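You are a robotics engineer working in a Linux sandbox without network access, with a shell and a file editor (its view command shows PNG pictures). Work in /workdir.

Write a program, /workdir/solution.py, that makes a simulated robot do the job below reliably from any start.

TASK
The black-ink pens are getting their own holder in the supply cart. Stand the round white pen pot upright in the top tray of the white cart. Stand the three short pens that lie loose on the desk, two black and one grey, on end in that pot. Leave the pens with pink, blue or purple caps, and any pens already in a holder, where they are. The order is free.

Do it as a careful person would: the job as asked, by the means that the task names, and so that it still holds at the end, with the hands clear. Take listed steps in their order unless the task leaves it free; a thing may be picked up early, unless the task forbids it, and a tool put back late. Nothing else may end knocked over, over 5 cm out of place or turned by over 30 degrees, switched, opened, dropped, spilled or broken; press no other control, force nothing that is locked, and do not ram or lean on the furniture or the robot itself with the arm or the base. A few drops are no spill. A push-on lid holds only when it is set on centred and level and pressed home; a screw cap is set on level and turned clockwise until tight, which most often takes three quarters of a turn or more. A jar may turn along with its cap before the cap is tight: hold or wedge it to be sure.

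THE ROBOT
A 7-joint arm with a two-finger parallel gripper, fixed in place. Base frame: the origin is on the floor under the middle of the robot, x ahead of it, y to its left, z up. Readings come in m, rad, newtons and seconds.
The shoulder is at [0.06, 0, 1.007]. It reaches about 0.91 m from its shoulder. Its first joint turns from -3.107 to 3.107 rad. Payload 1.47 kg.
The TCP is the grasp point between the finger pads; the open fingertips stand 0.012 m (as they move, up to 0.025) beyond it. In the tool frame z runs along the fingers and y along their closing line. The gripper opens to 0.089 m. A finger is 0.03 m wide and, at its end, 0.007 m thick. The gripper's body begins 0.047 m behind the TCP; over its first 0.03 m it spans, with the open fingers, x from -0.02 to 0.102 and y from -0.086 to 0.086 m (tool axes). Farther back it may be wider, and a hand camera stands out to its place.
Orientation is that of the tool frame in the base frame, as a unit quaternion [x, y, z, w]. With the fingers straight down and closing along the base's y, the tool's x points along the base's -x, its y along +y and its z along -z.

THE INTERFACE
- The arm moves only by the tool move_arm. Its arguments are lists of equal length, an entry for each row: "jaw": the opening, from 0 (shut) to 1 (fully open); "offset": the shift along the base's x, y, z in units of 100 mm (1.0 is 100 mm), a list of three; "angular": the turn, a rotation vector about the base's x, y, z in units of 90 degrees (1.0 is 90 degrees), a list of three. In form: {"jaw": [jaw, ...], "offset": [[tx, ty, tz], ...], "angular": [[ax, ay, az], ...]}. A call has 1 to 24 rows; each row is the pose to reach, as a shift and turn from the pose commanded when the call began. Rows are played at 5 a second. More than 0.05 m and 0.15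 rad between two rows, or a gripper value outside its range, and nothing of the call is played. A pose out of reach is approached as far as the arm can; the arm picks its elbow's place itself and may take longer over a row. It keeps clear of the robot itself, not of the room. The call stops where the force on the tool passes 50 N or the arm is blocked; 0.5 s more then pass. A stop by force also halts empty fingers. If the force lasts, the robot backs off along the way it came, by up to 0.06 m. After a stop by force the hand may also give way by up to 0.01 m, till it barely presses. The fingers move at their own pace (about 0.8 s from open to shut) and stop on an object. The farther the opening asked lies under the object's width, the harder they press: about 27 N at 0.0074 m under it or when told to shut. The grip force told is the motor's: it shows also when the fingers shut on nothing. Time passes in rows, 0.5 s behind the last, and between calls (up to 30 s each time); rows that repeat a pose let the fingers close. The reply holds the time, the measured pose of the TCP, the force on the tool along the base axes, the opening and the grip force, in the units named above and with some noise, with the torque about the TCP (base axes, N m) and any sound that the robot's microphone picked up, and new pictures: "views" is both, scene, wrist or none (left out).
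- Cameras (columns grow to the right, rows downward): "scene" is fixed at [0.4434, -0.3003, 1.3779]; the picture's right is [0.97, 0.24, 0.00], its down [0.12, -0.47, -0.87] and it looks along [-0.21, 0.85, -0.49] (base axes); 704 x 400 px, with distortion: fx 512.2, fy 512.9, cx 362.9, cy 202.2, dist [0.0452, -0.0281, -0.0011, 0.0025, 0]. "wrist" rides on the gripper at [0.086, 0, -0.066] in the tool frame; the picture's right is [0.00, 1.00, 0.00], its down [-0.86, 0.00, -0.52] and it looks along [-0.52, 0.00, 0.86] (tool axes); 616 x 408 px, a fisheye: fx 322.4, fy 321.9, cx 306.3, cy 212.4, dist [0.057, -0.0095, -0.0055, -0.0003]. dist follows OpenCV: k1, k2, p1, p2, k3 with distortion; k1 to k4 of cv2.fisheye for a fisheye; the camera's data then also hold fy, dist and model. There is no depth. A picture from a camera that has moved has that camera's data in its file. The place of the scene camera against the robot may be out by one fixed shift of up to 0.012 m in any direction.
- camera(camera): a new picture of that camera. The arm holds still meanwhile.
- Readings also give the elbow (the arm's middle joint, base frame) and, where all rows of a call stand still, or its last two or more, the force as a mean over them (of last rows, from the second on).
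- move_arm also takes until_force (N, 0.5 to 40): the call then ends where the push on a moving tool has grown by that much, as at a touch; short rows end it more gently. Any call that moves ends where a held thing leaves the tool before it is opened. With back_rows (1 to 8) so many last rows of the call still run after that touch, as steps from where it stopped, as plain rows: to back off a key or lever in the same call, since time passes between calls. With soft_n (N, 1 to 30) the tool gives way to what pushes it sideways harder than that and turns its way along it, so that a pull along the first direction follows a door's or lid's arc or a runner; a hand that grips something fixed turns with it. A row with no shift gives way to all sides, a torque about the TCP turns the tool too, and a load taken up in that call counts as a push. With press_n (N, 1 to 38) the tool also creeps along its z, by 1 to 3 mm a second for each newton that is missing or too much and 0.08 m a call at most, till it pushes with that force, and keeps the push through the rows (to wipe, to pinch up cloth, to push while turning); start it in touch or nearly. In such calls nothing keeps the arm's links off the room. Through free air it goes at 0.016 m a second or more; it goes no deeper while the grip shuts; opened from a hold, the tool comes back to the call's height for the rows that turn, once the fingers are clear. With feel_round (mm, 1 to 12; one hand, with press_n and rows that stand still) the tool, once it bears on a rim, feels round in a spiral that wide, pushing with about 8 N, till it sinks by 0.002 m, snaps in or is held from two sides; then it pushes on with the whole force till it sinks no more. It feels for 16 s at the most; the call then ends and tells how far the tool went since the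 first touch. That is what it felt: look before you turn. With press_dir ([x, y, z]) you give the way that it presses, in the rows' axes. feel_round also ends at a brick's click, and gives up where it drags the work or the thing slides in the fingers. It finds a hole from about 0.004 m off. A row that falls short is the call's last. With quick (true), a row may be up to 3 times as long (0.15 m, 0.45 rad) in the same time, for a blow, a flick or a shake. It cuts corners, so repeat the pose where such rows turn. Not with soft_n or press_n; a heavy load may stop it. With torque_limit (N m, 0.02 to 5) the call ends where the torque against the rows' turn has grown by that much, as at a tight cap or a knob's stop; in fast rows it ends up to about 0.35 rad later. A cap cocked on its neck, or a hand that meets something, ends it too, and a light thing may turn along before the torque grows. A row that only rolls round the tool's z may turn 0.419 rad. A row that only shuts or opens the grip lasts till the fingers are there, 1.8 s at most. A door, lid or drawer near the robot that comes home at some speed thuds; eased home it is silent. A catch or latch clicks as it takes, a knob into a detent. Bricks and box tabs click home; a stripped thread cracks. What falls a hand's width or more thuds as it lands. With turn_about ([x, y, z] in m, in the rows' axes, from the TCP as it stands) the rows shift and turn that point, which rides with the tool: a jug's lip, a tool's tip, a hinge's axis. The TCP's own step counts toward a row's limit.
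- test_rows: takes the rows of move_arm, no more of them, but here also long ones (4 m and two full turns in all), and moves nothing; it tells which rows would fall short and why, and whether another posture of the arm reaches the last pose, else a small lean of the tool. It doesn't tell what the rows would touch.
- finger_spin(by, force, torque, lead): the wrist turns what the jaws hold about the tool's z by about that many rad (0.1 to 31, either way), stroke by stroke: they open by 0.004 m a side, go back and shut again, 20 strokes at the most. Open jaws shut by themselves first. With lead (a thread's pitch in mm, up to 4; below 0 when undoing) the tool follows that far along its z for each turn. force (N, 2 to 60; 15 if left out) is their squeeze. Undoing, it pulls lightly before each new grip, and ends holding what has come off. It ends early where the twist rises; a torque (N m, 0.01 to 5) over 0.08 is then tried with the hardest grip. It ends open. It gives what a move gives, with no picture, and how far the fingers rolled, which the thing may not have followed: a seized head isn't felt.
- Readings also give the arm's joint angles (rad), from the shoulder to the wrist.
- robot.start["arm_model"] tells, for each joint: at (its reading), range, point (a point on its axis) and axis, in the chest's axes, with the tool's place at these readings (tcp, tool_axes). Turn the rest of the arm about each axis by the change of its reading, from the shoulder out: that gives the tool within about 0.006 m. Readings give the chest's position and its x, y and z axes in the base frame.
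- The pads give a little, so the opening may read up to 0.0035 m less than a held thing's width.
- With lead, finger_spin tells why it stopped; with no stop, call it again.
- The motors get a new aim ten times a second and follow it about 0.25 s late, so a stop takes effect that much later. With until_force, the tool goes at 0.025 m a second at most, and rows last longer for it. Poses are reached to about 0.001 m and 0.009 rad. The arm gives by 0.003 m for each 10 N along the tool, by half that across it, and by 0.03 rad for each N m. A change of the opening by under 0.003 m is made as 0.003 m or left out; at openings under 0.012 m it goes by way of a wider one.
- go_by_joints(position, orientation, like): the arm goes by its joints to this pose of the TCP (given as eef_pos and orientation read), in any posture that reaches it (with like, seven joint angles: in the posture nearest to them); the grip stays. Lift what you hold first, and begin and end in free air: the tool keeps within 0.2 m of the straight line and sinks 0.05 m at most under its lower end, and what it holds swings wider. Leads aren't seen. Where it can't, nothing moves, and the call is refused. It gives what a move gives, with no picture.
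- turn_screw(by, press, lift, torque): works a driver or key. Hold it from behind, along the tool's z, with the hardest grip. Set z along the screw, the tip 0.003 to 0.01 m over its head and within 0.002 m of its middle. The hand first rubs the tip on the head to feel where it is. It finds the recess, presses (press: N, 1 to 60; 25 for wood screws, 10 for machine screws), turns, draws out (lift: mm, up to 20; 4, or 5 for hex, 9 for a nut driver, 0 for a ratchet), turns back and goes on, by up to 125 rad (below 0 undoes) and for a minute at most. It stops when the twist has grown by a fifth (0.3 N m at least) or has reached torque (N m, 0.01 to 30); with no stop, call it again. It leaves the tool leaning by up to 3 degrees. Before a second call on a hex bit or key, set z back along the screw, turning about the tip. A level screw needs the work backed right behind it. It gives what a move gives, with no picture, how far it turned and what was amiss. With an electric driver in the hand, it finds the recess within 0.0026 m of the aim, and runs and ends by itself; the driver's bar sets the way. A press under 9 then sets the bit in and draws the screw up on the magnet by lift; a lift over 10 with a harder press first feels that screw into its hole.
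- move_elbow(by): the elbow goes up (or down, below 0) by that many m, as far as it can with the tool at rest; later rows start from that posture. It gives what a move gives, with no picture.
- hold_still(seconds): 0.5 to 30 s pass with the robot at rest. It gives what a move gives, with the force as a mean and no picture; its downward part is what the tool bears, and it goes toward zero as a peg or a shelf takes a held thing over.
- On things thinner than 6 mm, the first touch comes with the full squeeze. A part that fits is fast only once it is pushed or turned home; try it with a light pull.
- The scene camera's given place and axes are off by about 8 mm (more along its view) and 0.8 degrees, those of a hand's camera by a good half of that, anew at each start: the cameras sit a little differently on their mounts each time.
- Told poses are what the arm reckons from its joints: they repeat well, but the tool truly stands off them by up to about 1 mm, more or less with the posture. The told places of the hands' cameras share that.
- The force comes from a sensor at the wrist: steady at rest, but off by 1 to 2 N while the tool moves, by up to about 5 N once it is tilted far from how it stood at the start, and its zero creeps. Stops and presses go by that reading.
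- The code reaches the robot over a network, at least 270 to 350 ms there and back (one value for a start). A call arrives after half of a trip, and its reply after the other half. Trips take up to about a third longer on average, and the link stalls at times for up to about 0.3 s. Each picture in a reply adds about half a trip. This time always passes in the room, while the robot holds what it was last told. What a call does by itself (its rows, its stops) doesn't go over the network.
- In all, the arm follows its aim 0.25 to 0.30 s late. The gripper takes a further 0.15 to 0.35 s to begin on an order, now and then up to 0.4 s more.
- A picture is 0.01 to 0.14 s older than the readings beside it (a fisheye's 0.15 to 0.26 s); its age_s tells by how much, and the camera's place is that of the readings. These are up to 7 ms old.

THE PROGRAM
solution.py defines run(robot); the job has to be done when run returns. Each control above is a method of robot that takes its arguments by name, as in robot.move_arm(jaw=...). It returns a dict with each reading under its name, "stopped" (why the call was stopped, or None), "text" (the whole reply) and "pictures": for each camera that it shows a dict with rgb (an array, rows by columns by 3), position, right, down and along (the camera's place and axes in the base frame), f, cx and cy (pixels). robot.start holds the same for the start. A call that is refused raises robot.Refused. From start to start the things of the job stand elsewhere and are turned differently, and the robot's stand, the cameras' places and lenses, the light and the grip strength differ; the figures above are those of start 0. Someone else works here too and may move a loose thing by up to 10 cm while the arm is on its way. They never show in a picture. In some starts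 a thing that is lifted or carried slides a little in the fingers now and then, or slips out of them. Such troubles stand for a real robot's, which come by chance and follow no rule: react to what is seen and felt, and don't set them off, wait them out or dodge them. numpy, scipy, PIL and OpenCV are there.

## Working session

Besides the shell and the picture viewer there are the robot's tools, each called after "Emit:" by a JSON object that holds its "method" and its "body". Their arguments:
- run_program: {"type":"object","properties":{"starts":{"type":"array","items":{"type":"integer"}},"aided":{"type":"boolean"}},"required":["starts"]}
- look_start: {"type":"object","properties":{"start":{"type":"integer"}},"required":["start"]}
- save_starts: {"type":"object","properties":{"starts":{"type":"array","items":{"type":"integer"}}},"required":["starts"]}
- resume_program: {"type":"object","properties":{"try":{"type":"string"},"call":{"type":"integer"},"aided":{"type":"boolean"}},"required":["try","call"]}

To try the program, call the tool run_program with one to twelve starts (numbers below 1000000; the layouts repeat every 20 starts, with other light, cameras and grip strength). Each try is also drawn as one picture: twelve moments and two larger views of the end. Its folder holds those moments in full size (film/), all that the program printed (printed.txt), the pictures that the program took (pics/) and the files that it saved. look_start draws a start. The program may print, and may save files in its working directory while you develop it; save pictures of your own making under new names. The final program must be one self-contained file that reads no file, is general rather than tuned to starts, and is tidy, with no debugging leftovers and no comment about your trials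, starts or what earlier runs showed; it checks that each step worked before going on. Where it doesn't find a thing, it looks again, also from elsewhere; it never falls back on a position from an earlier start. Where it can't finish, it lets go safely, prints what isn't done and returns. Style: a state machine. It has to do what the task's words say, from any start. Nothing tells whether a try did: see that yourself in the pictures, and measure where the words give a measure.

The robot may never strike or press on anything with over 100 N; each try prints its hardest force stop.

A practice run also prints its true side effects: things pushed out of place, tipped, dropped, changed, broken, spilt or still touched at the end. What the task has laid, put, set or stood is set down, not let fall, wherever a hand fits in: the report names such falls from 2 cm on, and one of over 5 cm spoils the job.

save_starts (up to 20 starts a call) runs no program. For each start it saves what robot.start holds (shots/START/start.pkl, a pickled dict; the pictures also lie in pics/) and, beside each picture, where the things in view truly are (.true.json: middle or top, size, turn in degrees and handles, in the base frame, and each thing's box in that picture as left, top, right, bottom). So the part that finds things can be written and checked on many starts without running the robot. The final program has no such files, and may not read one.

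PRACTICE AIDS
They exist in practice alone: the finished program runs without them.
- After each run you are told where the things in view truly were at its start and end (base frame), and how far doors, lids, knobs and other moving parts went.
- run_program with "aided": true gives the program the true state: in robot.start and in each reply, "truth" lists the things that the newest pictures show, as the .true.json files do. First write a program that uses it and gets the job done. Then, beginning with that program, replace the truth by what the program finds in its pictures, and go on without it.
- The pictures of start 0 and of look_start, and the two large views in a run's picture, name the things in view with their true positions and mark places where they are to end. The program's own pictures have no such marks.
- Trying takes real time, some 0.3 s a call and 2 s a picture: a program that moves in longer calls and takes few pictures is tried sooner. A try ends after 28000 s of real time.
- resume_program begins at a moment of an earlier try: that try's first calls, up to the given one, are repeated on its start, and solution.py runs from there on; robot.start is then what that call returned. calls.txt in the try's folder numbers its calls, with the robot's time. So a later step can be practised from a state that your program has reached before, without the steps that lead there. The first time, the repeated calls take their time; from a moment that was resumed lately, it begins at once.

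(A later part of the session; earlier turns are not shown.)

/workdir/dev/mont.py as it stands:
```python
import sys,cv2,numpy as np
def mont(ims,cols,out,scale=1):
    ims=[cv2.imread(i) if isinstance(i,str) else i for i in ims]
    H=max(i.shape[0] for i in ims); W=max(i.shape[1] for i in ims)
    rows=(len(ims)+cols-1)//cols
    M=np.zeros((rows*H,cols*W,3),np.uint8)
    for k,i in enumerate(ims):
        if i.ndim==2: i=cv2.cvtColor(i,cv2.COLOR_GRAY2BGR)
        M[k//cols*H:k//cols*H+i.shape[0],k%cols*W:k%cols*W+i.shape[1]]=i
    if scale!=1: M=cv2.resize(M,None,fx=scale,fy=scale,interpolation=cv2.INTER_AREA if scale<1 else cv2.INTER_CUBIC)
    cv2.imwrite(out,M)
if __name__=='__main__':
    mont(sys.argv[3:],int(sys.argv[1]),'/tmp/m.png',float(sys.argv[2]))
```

View /tmp/m.png

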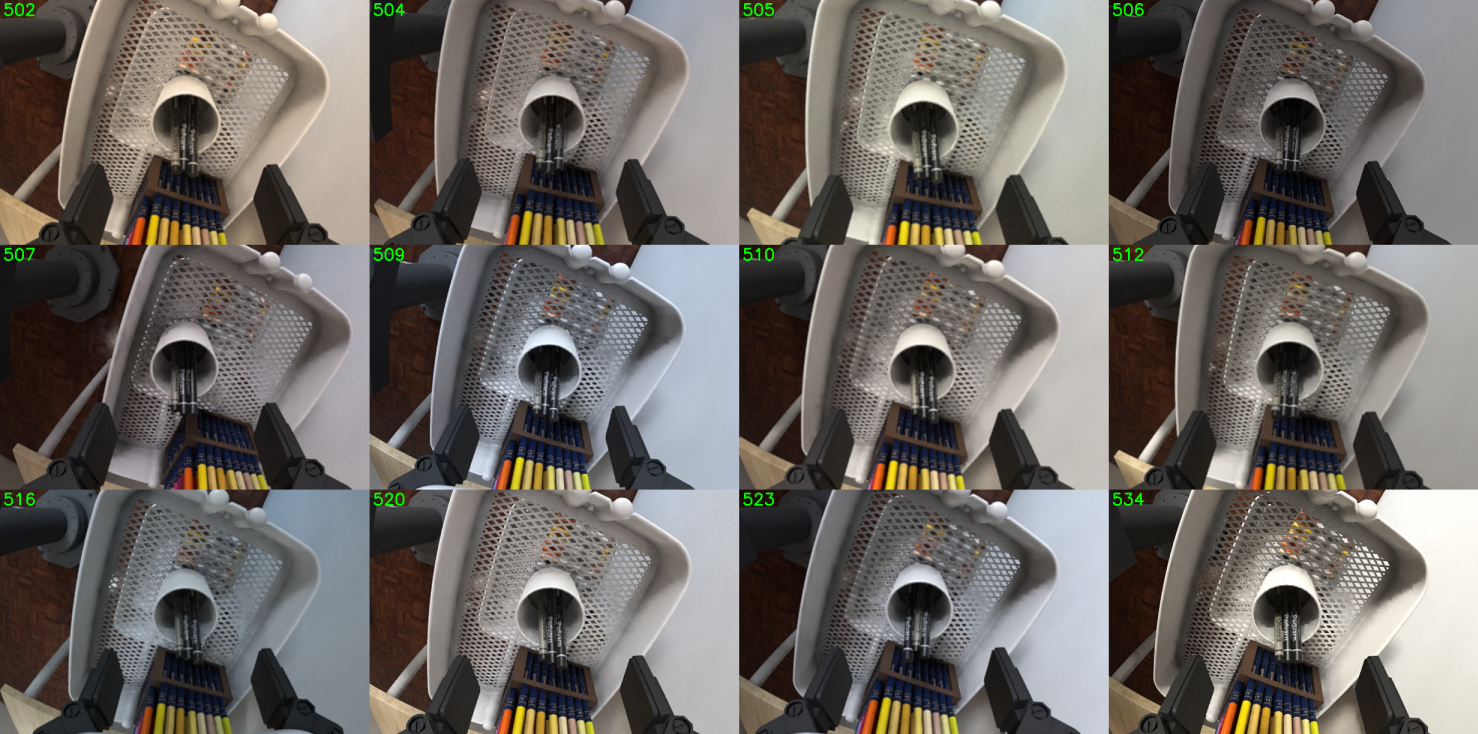

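Emit:
{"method": "run_program", "body": {"starts": [601,608,611,613,615,617,618,619,643,645,651,654]}}

```text
start 601: the program ran to its end; ended at 291 s after 110 calls; force stops 0; side effects: none; picture: runs/037_start601/film.png
truly, at the start (base frame, m): pen pot middle [0.471, 0.623, 0.809], turned -83.0 degrees; cart top tray top [0.0, 0.55, 0.692], turned 0.0 degrees; drawing pen middle [0.45, 0.312, 0.766], turned 0.0 degrees; drawing pen middle [0.53, 0.342, 0.766], turned 0.0 degrees; fineliner middle [0.6, 0.339, 0.765], turned 0.0 degrees; drawing pen cap middle [0.45, 0.368, 0.766], turned 0.0 degrees; drawing pen cap middle [0.53, 0.398, 0.766], turned 0.0 degrees; fineliner cap middle [0.6, 0.393, 0.766], turned 0.0 degrees
truly, at the end (base frame, m): pen pot middle [-0.066, 0.547, 0.741], turned -37.0 degrees; cart top tray top [0.0, 0.55, 0.692], turned 0.0 degrees; drawing pen middle [-0.057, 0.56, 0.764], turned 151.0 degrees; drawing pen middle [-0.055, 0.549, 0.763], turned 115.0 degrees; fineliner middle [-0.044, 0.538, 0.767], turned 98.0 degrees; brush pen cap middle [0.056, 0.557, 0.855], turned -58.0 degrees; brush pen cap middle [0.056, 0.572, 0.855], turned -57.0 degrees; brush pen cap middle [0.056, 0.586, 0.855], turned -84.0 degrees; brush pen cap middle [0.056, 0.605, 0.855], turned -104.0 degrees; brush pen cap middle [0.071, 0.543, 0.855], turned -75.0 degrees; brush pen cap middle [0.071, 0.562, 0.855], turned 18.0 degrees; brush pen cap middle [0.071, 0.576, 0.855], turned 0.0 degrees; brush pen cap middle [0.056, 0.62, 0.855], turned -125.0 degrees; brush pen cap middle [0.071, 0.591, 0.855], turned -125.0 degrees; brush pen cap middle [0.071, 0.605, 0.855], turned 84.0 degrees; brush pen cap middle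 [0.056, 0.634, 0.855], turned -96.0 degrees
The pot stands in the top tray with the three pens in it.

start 608: the program ran to its end; ended at 285 s after 110 calls; force stops 0; side effects: none; picture: runs/037_start608/film.png
truly, at the start (base frame, m): pen pot middle [0.427, 0.611, 0.809], turned 98.0 degrees; cart top tray top [0.0, 0.65, 0.692], turned 0.0 degrees; drawing pen middle [0.45, 0.412, 0.766], turned 0.0 degrees; drawing pen middle [0.53, 0.442, 0.766], turned 0.0 degrees; fineliner middle [0.6, 0.439, 0.765], turned 0.0 degrees; brush pen cap middle [0.071, 0.643, 0.855], turned -75.0 degrees; brush pen cap middle [0.086, 0.643, 0.855], turned -105.0 degrees; brush pen cap middle [0.1, 0.643, 0.855], turned -35.0 degrees; brush pen cap middle [0.115, 0.643, 0.855], turned 5.0 degrees; brush pen cap middle [0.056, 0.657, 0.855], turned -58.0 degrees; brush pen cap middle [0.091, 0.657, 0.855], turned -9.0 degrees; brush pen cap middle [0.135, 0.643, 0.855], turned -50.0 degrees; brush pen cap middle [0.071, 0.662, 0.855], turned 18.0 degrees; brush pen cap middle [0.105, 0.657, 0.855], turned -160.0 degrees; brush pen cap middle [0.149, 0.643, 0.855], turned 5.0 degrees; brush pen cap middle [0.056, 0.672, 0.855], turned -57.0 degrees
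truly, at the end (base frame, m): pen pot middle [-0.08, 0.632, 0.741], turned 152.0 degrees; cart top tray top [0.0, 0.65, 0.692], turned 0.0 degrees; drawing pen middle [-0.069, 0.636, 0.763], turned 125.0 degrees; drawing pen middle [-0.073, 0.647, 0.764], turned 135.0 degrees; fineliner middle [-0.063, 0.624, 0.763], turned 107.0 degrees; brush pen cap middle [0.056, 0.657, 0.855], turned -58.0 degrees; brush pen cap middle [0.056, 0.672, 0.855], turned -57.0 degrees; brush pen cap middle [0.071, 0.643, 0.855], turned -75.0 degrees; brush pen cap middle [0.056, 0.686, 0.855], turned -84.0 degrees; brush pen cap middle [0.071, 0.662, 0.855], turned 18.0 degrees; brush pen cap middle [0.086, 0.643, 0.855], turned -105.0 degrees; brush pen cap middle [0.071, 0.676, 0.855], turned 0.0 degrees; brush pen cap middle [0.056, 0.705, 0.855], turned -104.0 degrees; brush pen cap middle [0.071, 0.691, 0.855], turned -125.0 degrees; brush pen cap middle [0.091, 0.657, 0.855], turned -9.0 degrees; brush pen cap middle [0.086, 0.672, 0.855], turned -37.0 degrees
CARRY_POT: stopped in row 22: the held thing left the tool; the commanded pose is now the measured one
The pot stands in the top tray with the three pens in it.

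start 611: the program ran to its end; ended at 292 s after 111 calls; force stops 0; side effects: none; picture: runs/037_start611/film.png
truly, at the start (base frame, m): pen pot middle [0.572, 0.635, 0.809], turned -142.0 degrees; cart top tray top [0.05, 0.65, 0.692], turned 0.0 degrees; drawing pen middle [0.5, 0.412, 0.766], turned 0.0 degrees; drawing pen middle [0.58, 0.442, 0.766], turned 0.0 degrees; fineliner middle [0.65, 0.439, 0.765], turned 0.0 degrees; drawing pen cap middle [0.5, 0.468, 0.766], turned 0.0 degrees
truly, at the end (base frame, m): pen pot middle [-0.019, 0.646, 0.741], turned -96.0 degrees; cart top tray top [0.05, 0.65, 0.692], turned 0.0 degrees; drawing pen middle [-0.007, 0.645, 0.763], turned 132.0 degrees; drawing pen middle [-0.009, 0.657, 0.764], turned 139.0 degrees; fineliner middle [0.003, 0.635, 0.768], turned 101.0 degrees; brush pen cap middle [0.106, 0.657, 0.855], turned -58.0 degrees; brush pen cap middle [0.106, 0.672, 0.855], turned -57.0 degrees; brush pen cap middle [0.121, 0.643, 0.855], turned -75.0 degrees; brush pen cap middle [0.106, 0.686, 0.855], turned -84.0 degrees; brush pen cap middle [0.121, 0.662, 0.855], turned 18.0 degrees; brush pen cap middle [0.121, 0.676, 0.855], turned 0.0 degrees; brush pen cap middle [0.136, 0.643, 0.855], turned -105.0 degrees; brush pen cap middle [0.106, 0.705, 0.855], turned -104.0 degrees; brush pen cap middle [0.121, 0.691, 0.855], turned -125.0 degrees; brush pen cap middle [0.141, 0.657, 0.855], turned -9.0 degrees; brush pen cap middle [0.136, 0.672, 0.855], turned -37.0 degrees
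The pot stands in the top tray with the three pens in it.

start 613: the program ran to its end; ended at 304 s after 112 calls; force stops 0; side effects: none; picture: runs/037_start613/film.png
truly, at the start (base frame, m): pen pot middle [0.707, 0.162, 0.809], turned -99.0 degrees; cart top tray top [0.353, 0.424, 0.692], turned -45.0 degrees; drawing pen middle [0.503, -0.062, 0.766], turned -45.0 degrees; drawing pen middle [0.581, -0.097, 0.766], turned -45.0 degrees; fineliner middle [0.629, -0.149, 0.765], turned -45.0 degrees; brush pen cap middle [0.443, 0.324, 0.855], turned -95.0 degrees; brush pen cap middle [0.454, 0.314, 0.855], turned -40.0 degrees; brush pen cap middle [0.429, 0.338, 0.855], turned -40.0 degrees; brush pen cap middle [0.464, 0.303, 0.855], turned -95.0 degrees; brush pen cap middle [0.419, 0.348, 0.855], turned -80.0 degrees; brush pen cap middle [0.454, 0.334, 0.855], turned -115.0 degrees; brush pen cap middle [0.443, 0.345, 0.855], turned -91.0 degrees; brush pen cap middle [0.433, 0.355, 0.855], turned 155.0 degrees; brush pen cap middle [0.468, 0.327, 0.855], turned -117.0 degrees; brush pen cap middle [0.474, 0.293, 0.855], turned -30.0 degrees; brush pen cap middle [0.474, 0.314, 0.855], turned 40.0 degrees
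truly, at the end (base frame, m): pen pot middle [0.309, 0.473, 0.741], turned -50.0 degrees; cart top tray top [0.353, 0.424, 0.692], turned -45.0 degrees; drawing pen middle [0.324, 0.478, 0.764], turned 115.0 degrees; drawing pen middle [0.32, 0.454, 0.768], turned 86.0 degrees; fineliner middle [0.325, 0.464, 0.765], turned 64.0 degrees; brush pen cap middle [0.398, 0.39, 0.855], turned -103.0 degrees; brush pen cap middle [0.408, 0.4, 0.855], turned -102.0 degrees; brush pen cap middle [0.419, 0.41, 0.855], turned -129.0 degrees; brush pen cap middle [0.432, 0.424, 0.855], turned -149.0 degrees; brush pen cap middle [0.398, 0.369, 0.855], turned -120.0 degrees; brush pen cap middle [0.412, 0.383, 0.855], turned -27.0 degrees; brush pen cap middle [0.422, 0.393, 0.855], turned -45.0 degrees; brush pen cap middle [0.442, 0.434, 0.855], turned -170.0 degrees; brush pen cap middle [0.432, 0.403, 0.855], turned -170.0 degrees; brush pen cap middle [0.443, 0.413, 0.855], turned 39.0 degrees; brush pen cap middle [0.453, 0.444, 0.855], turned -141.0 degrees
The pot stands in the top tray with the three pens in it.

start 615: the program ran to its end; ended at 296 s after 111 calls; force stops 0; side effects: none; picture: runs/037_start615/film.png
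truly, at the start (base frame, m): pen pot middle [0.561, 0.595, 0.809], turned 160.0 degrees; cart top tray top [0.0, 0.65, 0.692], turned 0.0 degrees; drawing pen middle [0.45, 0.412, 0.766], turned 0.0 degrees; drawing pen middle [0.53, 0.442, 0.766], turned 0.0 degrees; fineliner middle [0.6, 0.439, 0.765], turned 0.0 degrees; brush pen cap middle [0.149, 0.643, 0.855], turned 5.0 degrees; brush pen cap middle [0.135, 0.643, 0.855], turned -50.0 degrees; brush pen cap middle [0.164, 0.643, 0.855], turned -50.0 degrees; brush pen cap middle [0.178, 0.643, 0.855], turned 15.0 degrees; brush pen cap middle [0.115, 0.643, 0.855], turned 5.0 degrees; brush pen cap middle [0.1, 0.643, 0.855], turned -35.0 degrees; brush pen cap middle [0.086, 0.643, 0.855], turned -105.0 degrees; brush pen cap middle [0.071, 0.643, 0.855], turned -75.0 degrees; brush pen cap middle [0.135, 0.657, 0.855], turned -70.0 degrees; brush pen cap middle [0.164, 0.657, 0.855], turned 85.0 degrees; brush pen cap middle [0.12, 0.657, 0.855], turned -46.0 degrees
truly, at the end (base frame, m): pen pot middle [-0.072, 0.646, 0.741], turned -148.0 degrees; cart top tray top [0.0, 0.65, 0.692], turned 0.0 degrees; drawing pen middle [-0.059, 0.646, 0.763], turned 122.0 degrees; drawing pen middle [-0.058, 0.661, 0.767], turned 120.0 degrees; fineliner middle [-0.05, 0.636, 0.767], turned 96.0 degrees; brush pen cap middle [0.056, 0.657, 0.855], turned -58.0 degrees; brush pen cap middle [0.071, 0.643, 0.855], turned -75.0 degrees; brush pen cap middle [0.056, 0.672, 0.855], turned -57.0 degrees; brush pen cap middle [0.071, 0.662, 0.855], turned 18.0 degrees; brush pen cap middle [0.056, 0.686, 0.855], turned -84.0 degrees; brush pen cap middle [0.086, 0.643, 0.855], turned -105.0 degrees; brush pen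 cap middle [0.071, 0.676, 0.855], turned 0.0 degrees; brush pen cap middle [0.056, 0.705, 0.855], turned -104.0 degrees; brush pen cap middle [0.071, 0.691, 0.855], turned -125.0 degrees; brush pen cap middle [0.091, 0.657, 0.855], turned -9.0 degrees; brush pen cap middle [0.086, 0.672, 0.855], turned -37.0 degrees
The pot stands in the top tray with the three pens in it.

start 617: the program ran to its end; ended at 289 s after 111 calls; force stops 0; side effects: none; picture: runs/037_start617/film.png
truly, at the start (base frame, m): pen pot middle [0.575, 0.254, 0.809], turned 62.0 degrees; cart top tray top [0.05, 0.6, 0.692], turned 0.0 degrees; drawing pen middle [0.5, 0.362, 0.766], turned 0.0 degrees; drawing pen middle [0.58, 0.392, 0.766], turned 0.0 degrees; fineliner middle [0.65, 0.389, 0.765], turned 0.0 degrees
truly, at the end (base frame, m): pen pot middle [-0.017, 0.595, 0.741], turned 126.0 degrees; drawing pen middle [-0.005, 0.593, 0.763], turned 117.0 degrees; drawing pen middle [-0.005, 0.605, 0.764], turned 117.0 degrees; fineliner middle [0.002, 0.581, 0.767], turned 93.0 degrees; brush pen cap middle [0.106, 0.607, 0.855], turned -58.0 degrees; brush pen cap middle [0.106, 0.622, 0.855], turned -57.0 degrees; brush pen cap middle [0.106, 0.636, 0.855], turned -84.0 degrees; brush pen cap middle [0.121, 0.593, 0.855], turned -75.0 degrees; brush pen cap middle [0.106, 0.655, 0.855], turned -104.0 degrees; brush pen cap middle [0.121, 0.612, 0.855], turned 18.0 degrees; brush pen cap middle [0.121, 0.626, 0.855], turned 0.0 degrees; brush pen cap middle [0.106, 0.67, 0.855], turned -125.0 degrees; brush pen cap middle [0.121, 0.641, 0.855], turned -125.0 degrees; brush pen cap middle [0.121, 0.655, 0.855], turned 84.0 degrees; brush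 pen cap middle [0.136, 0.593, 0.855], turned -105.0 degrees; brush pen cap middle [0.106, 0.684, 0.855], turned -96.0 degrees
The pot stands in the top tray with the three pens in it.

start 618: the program ran to its end; ended at 295 s after 110 calls; force stops 0; side effects: none; picture: runs/037_start618/film.png
truly, at the start (base frame, m): pen pot middle [0.67, 0.179, 0.809], turned 12.0 degrees; cart top tray top [0.389, 0.46, 0.692], turned -45.0 degrees; drawing pen middle [0.539, -0.027, 0.766], turned -45.0 degrees; drawing pen middle [0.617, -0.062, 0.766], turned -45.0 degrees; fineliner middle [0.664, -0.113, 0.765], turned -45.0 degrees
truly, at the end (base frame, m): pen pot middle [0.342, 0.506, 0.741], turned 57.0 degrees; cart top tray top [0.389, 0.46, 0.692], turned -45.0 degrees; drawing pen middle [0.357, 0.513, 0.764], turned 102.0 degrees; drawing pen middle [0.353, 0.502, 0.763], turned 80.0 degrees; fineliner middle [0.353, 0.488, 0.766], turned 68.0 degrees; brush pen cap middle [0.434, 0.425, 0.855], turned -103.0 degrees; brush pen cap middle [0.444, 0.435, 0.855], turned -102.0 degrees; brush pen cap middle [0.454, 0.446, 0.855], turned -129.0 degrees; brush pen cap middle [0.468, 0.459, 0.855], turned -149.0 degrees; brush pen cap middle [0.434, 0.404, 0.855], turned -120.0 degrees; brush pen cap middle [0.447, 0.418, 0.855], turned -27.0 degrees; brush pen cap middle [0.458, 0.428, 0.855], turned -45.0 degrees; brush pen cap middle [0.478, 0.469, 0.855], turned -170.0 degrees; brush pen cap middle [0.468, 0.439, 0.855], turned -170.0 degrees; brush pen cap middle [0.478, 0.449, 0.855], turned 39.0 degrees; brush pen cap middle [0.488, 0.48, 0.855], turned -141.0 degrees
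The pot stands in the top tray with the three pens in it.

start 619: the program ran to its end; ended at 305 s after 113 calls; force stops 0; side effects: none; picture: runs/037_start619/film.png
truly, at the start (base frame, m): pen pot middle [0.508, 0.237, 0.809], turned 87.0 degrees; cart top tray top [0.05, 0.6, 0.692], turned 0.0 degrees; drawing pen middle [0.5, 0.362, 0.766], turned 0.0 degrees; drawing pen middle [0.58, 0.392, 0.766], turned 0.0 degrees; fineliner middle [0.65, 0.389, 0.765], turned 0.0 degrees
truly, at the end (base frame, m): pen pot middle [-0.018, 0.6, 0.741], turned 161.0 degrees; cart top tray top [0.05, 0.6, 0.692], turned 0.0 degrees; drawing pen middle [-0.005, 0.599, 0.763], turned 128.0 degrees; drawing pen middle [-0.007, 0.61, 0.764], turned 139.0 degrees; fineliner middle [0.001, 0.588, 0.766], turned 96.0 degrees; brush pen cap middle [0.106, 0.607, 0.855], turned -58.0 degrees; brush pen cap middle [0.106, 0.622, 0.855], turned -57.0 degrees; brush pen cap middle [0.106, 0.636, 0.855], turned -84.0 degrees; brush pen cap middle [0.106, 0.655, 0.855], turned -104.0 degrees; brush pen cap middle [0.121, 0.593, 0.855], turned -75.0 degrees; brush pen cap middle [0.121, 0.612, 0.855], turned 18.0 degrees; brush pen cap middle [0.121, 0.626, 0.855], turned 0.0 degrees; brush pen cap middle [0.106, 0.67, 0.855], turned -125.0 degrees; brush pen cap middle [0.121, 0.641, 0.855], turned -125.0 degrees; brush pen cap middle [0.106, 0.684, 0.855], turned -96.0 degrees; brush pen cap middle [0.121, 0.655, 0.855], turned 84.0 degrees
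The pot stands in the top tray with the three pens in it.

start 643: the program ran to its end; ended at 294 s after 111 calls; force stops 0; side effects: none; picture: runs/037_start643/film.png
truly, at the start (base frame, m): pen pot middle [0.786, 0.083, 0.809], turned -180.0 degrees; cart top tray top [0.389, 0.46, 0.692], turned -45.0 degrees; drawing pen middle [0.539, -0.027, 0.766], turned -45.0 degrees; drawing pen middle [0.617, -0.062, 0.766], turned -45.0 degrees; fineliner middle [0.664, -0.113, 0.765], turned -45.0 degrees
truly, at the end (base frame, m): pen pot middle [0.34, 0.506, 0.741], turned -123.0 degrees; drawing pen middle [0.352, 0.503, 0.763], turned 86.0 degrees; drawing pen middle [0.356, 0.515, 0.765], turned 83.0 degrees; fineliner middle [0.347, 0.492, 0.762], turned 43.0 degrees; brush pen cap middle [0.434, 0.425, 0.855], turned -103.0 degrees; brush pen cap middle [0.444, 0.435, 0.855], turned -102.0 degrees; brush pen cap middle [0.454, 0.446, 0.855], turned -129.0 degrees; brush pen cap middle [0.468, 0.459, 0.855], turned -149.0 degrees; brush pen cap middle [0.434, 0.404, 0.855], turned -120.0 degrees; brush pen cap middle [0.447, 0.418, 0.855], turned -27.0 degrees; brush pen cap middle [0.458, 0.428, 0.855], turned -45.0 degrees; brush pen cap middle [0.478, 0.469, 0.855], turned -170.0 degrees; brush pen cap middle [0.468, 0.439, 0.855], turned -170.0 degrees; brush pen cap middle [0.478, 0.449, 0.855], turned 39.0 degrees; brush pen cap middle [0.488, 0.48, 0.855], turned -141.0 degrees; brush pen cap middle [0.444, 0.394, 0.855], turned -150.0 degrees
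The pot stands in the top tray with the three pens in it.

start 645: the program ran to its end; ended at 312 s after 121 calls; force stops 0; side effects: none; picture: runs/037_start645/film.png
truly, at the start (base frame, m): pen pot middle [0.588, 0.635, 0.809], turned -178.0 degrees; cart top tray top [0.05, 0.65, 0.692], turned 0.0 degrees; drawing pen middle [0.5, 0.412, 0.766], turned 0.0 degrees; drawing pen middle [0.58, 0.442, 0.766], turned 0.0 degrees; fineliner middle [0.65, 0.439, 0.765], turned 0.0 degrees; brush pen cap middle [0.214, 0.643, 0.855], turned -50.0 degrees; brush pen cap middle [0.228, 0.643, 0.855], turned 15.0 degrees; brush pen cap middle [0.199, 0.643, 0.855], turned 5.0 degrees; brush pen cap middle [0.185, 0.643, 0.855], turned -50.0 degrees; brush pen cap middle [0.165, 0.643, 0.855], turned 5.0 degrees; brush pen cap middle [0.15, 0.643, 0.855], turned -35.0 degrees; brush pen cap middle [0.136, 0.643, 0.855], turned -105.0 degrees; brush pen cap middle [0.121, 0.643, 0.855], turned -75.0 degrees; brush pen cap middle [0.214, 0.657, 0.855], turned 85.0 degrees; brush pen cap middle [0.228, 0.657, 0.855], turned -23.0 degrees; brush pen cap middle [0.243, 0.657, 0.855], turned 80.0 degrees
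truly, at the end (base frame, m): pen pot middle [-0.022, 0.651, 0.741], turned -130.0 degrees; cart top tray top [0.05, 0.65, 0.692], turned 0.0 degrees; drawing pen middle [-0.011, 0.658, 0.763], turned 120.0 degrees; drawing pen middle [-0.012, 0.67, 0.767], turned 121.0 degrees; fineliner middle [-0.007, 0.644, 0.762], turned 87.0 degrees; brush pen cap middle [0.106, 0.657, 0.855], turned -58.0 degrees; brush pen cap middle [0.106, 0.672, 0.855], turned -57.0 degrees; brush pen cap middle [0.121, 0.643, 0.855], turned -75.0 degrees; brush pen cap middle [0.106, 0.686, 0.855], turned -84.0 degrees; brush pen cap middle [0.121, 0.662, 0.855], turned 18.0 degrees; brush pen cap middle [0.121, 0.676, 0.855], turned 0.0 degrees; brush pen cap middle [0.136, 0.643, 0.855], turned -105.0 degrees; brush pen cap middle [0.106, 0.705, 0.855], turned -104.0 degrees; brush pen cap middle [0.121, 0.691, 0.855], turned -125.0 degrees; brush pen cap middle [0.141, 0.657, 0.855], turned -9.0 degrees; brush pen cap middle [0.136, 0.672, 0.855], turned -37.0 degrees
The pot stands in the top tray with the three pens in it.

start 651: the program ran to its end; ended at 291 s after 111 calls; force stops 0; side effects: none; picture: runs/037_start651/film.png
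truly, at the start (base frame, m): pen pot middle [0.572, 0.635, 0.809], turned -142.0 degrees; cart top tray top [0.05, 0.65, 0.692], turned 0.0 degrees; drawing pen middle [0.5, 0.412, 0.766], turned 0.0 degrees; drawing pen middle [0.58, 0.442, 0.766], turned 0.0 degrees; fineliner middle [0.65, 0.439, 0.765], turned 0.0 degrees
truly, at the end (base frame, m): pen pot middle [-0.016, 0.647, 0.741], turned -96.0 degrees; drawing pen middle [0.004, 0.648, 0.768], turned 124.0 degrees; drawing pen middle [-0.006, 0.659, 0.764], turned 135.0 degrees; fineliner middle [0.004, 0.636, 0.766], turned 96.0 degrees; brush pen cap middle [0.106, 0.657, 0.855], turned -58.0 degrees; brush pen cap middle [0.106, 0.672, 0.855], turned -57.0 degrees; brush pen cap middle [0.121, 0.643, 0.855], turned -75.0 degrees; brush pen cap middle [0.106, 0.686, 0.855], turned -84.0 degrees; brush pen cap middle [0.121, 0.662, 0.855], turned 18.0 degrees; brush pen cap middle [0.121, 0.676, 0.855], turned 0.0 degrees; brush pen cap middle [0.136, 0.643, 0.855], turned -105.0 degrees; brush pen cap middle [0.106, 0.705, 0.855], turned -104.0 degrees; brush pen cap middle [0.121, 0.691, 0.855], turned -125.0 degrees; brush pen cap middle [0.141, 0.657, 0.855], turned -9.0 degrees; brush pen cap middle [0.136, 0.672, 0.855], turned -37.0 degrees; brush pen cap middle [0.106, 0.72, 0.855], turned -125.0 degrees
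The pot stands in the top tray with the three pens in it.

start 654: the program ran to its end; ended at 305 s after 114 calls; force stops 0; side effects: none; picture: runs/037_start654/film.png
truly, at the start (base frame, m): pen pot middle [0.785, 0.074, 0.809], turned 135.0 degrees; cart top tray top [0.353, 0.424, 0.692], turned -45.0 degrees; drawing pen middle [0.503, -0.062, 0.766], turned -45.0 degrees; drawing pen middle [0.581, -0.097, 0.766], turned -45.0 degrees; fineliner middle [0.629, -0.149, 0.765], turned -45.0 degrees; drawing pen cap middle [0.543, -0.022, 0.766], turned -45.0 degrees; drawing pen cap middle [0.621, -0.058, 0.766], turned -45.0 degrees; fineliner cap middle [0.667, -0.111, 0.766], turned -45.0 degrees; brush pen cap middle [0.474, 0.293, 0.855], turned -30.0 degrees; brush pen cap middle [0.495, 0.293, 0.855], turned 35.0 degrees; brush pen cap middle [0.464, 0.303, 0.855], turned -95.0 degrees; brush pen cap middle [0.485, 0.303, 0.855], turned -68.0 degrees
truly, at the end (base frame, m): pen pot middle [0.315, 0.467, 0.741], turned -169.0 degrees; cart top tray top [0.353, 0.424, 0.692], turned -45.0 degrees; drawing pen middle [0.326, 0.464, 0.763], turned 83.0 degrees; drawing pen middle [0.335, 0.474, 0.768], turned 76.0 degrees; fineliner middle [0.327, 0.45, 0.766], turned 56.0 degrees; brush pen cap middle [0.398, 0.39, 0.855], turned -103.0 degrees; brush pen cap middle [0.408, 0.4, 0.855], turned -102.0 degrees; brush pen cap middle [0.419, 0.41, 0.855], turned -129.0 degrees; brush pen cap middle [0.398, 0.369, 0.855], turned -120.0 degrees; brush pen cap middle [0.432, 0.424, 0.855], turned -149.0 degrees; brush pen cap middle [0.412, 0.383, 0.855], turned -27.0 degrees; brush pen cap middle [0.422, 0.393, 0.855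], turned -45.0 degrees; brush pen cap middle [0.442, 0.434, 0.855], turned -170.0 degrees; brush pen cap middle [0.432, 0.403, 0.855], turned -170.0 degrees; brush pen cap middle [0.443, 0.413, 0.855], turned 39.0 degrees; brush pen cap middle [0.409, 0.359, 0.855], turned -150.0 degrees
The pot stands in the top tray with the three pens in it.
```

```bash
cd /workdir && cmp solution.py runs/037_start654/solution.py && cmp solution.py dev/final.py && echo "final file = file that ran"; grep -c "DEV ONLY" solution.py; python - <<'E'
import sys,glob,cv2
sys.path.insert(0,'/workdir/dev')
from mont import mont
ims=[]
for d in sorted(glob.glob('/workdir/runs/037_*')):
    im=cv2.imread(sorted(glob.glob(d+'/pics/*wrist.png'))[-1]); cv2.putText(im,d[-3:],(5,25),0,0.9,(0,255,0),2); ims.append(im)
for d,n in (('036_start523','019'),('036_start523','025'),('037_start608','019'),('037_start608','025')):
    im=cv2.imread(f'/workdir/runs/{d}/pics/{n}_wrist.png'); cv2.putText(im,d[-3:]+' after slip, call '+n,(5,25),0,0.9,(0,255,255),2); ims.append(im)
mont(ims,4,'/tmp/m.png',0.55)
E
```

```text
final file = file that ran
0[ WARN:0@0.147] global loadsave.cpp:275 findDecoder imread_('/workdir/runs/036_start523/pics/019_wrist.png'): can't open/read file: check file path/integrity
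[ WARN:0@0.157] global loadsave.cpp:275 findDecoder imread_('/workdir/runs/037_start608/pics/019_wrist.png'): can't open/read file: check file path/integrity
[ WARN:0@0.157] global loadsave.cpp:275 findDecoder imread_('/workdir/runs/037_start608/pics/025_wrist.png'): can't open/read file: check file path/integrity
Traceback (most recent call last):
  File "<stdin>", line 9, in <module>
  File "/workdir/dev/mont.py", line 4, in mont
    H=max(i.shape[0] for i in ims); W=max(i.shape[1] for i in ims)
  File "/workdir/dev/mont.py", line 4, in <genexpr>
    H=max(i.shape[0] for i in ims); W=max(i.shape[1] for i in ims)
          ^^^^^^^
AttributeError: 'NoneType' object has no attribute 'shape'
```

View /tmp/m.png

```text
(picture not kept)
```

```bash
cd /workdir && python - <<'E'
import sys,glob,cv2,os
sys.path.insert(0,'/workdir/dev')
from mont import mont
ims=[]
for d in sorted(glob.glob('/workdir/runs/037_*')):
    im=cv2.imread(sorted(glob.glob(d+'/pics/*wrist.png'))[-1]); cv2.putText(im,d[-3:],(5,25),0,0.9,(0,255,0),2); ims.append(im)
for d in ('036_start523','037_start608'):
    fs=[f for f in sorted(glob.glob(f'/workdir/runs/{d}/pics/*wrist.png')) if int(os.path.basename(f)[:3])>=19][:2]
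    for f in fs:
        im=cv2.imread(f); cv2.putText(im,d[-3:]+' call '+os.path.basename(f)[:3],(5,25),0,0.9,(0,255,255),2); ims.append(im)
mont(ims,4,'/tmp/m2.png',0.55)
E
```

```text
(no output)
```

View /tmp/m2.png

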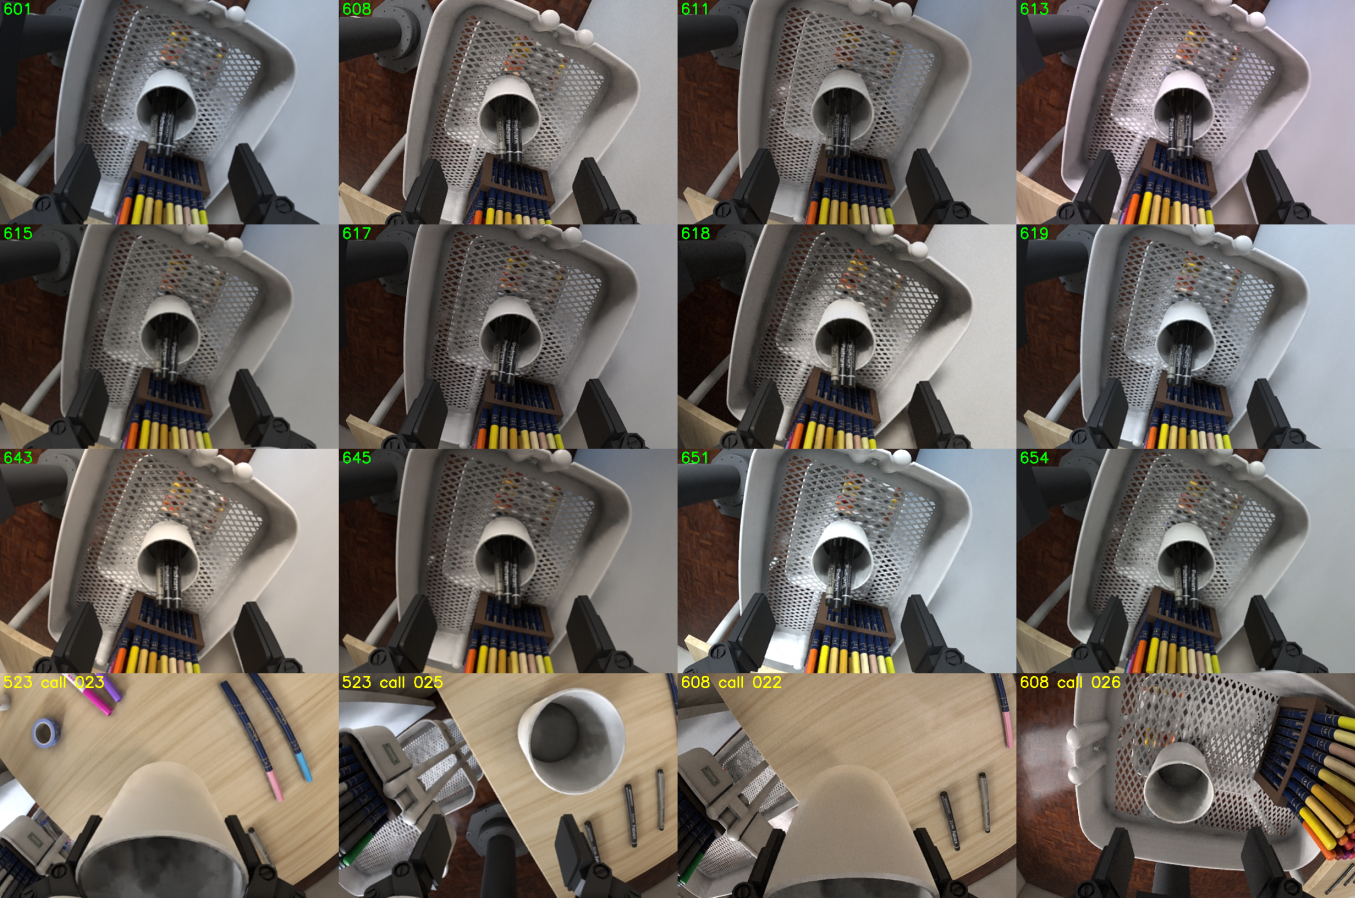

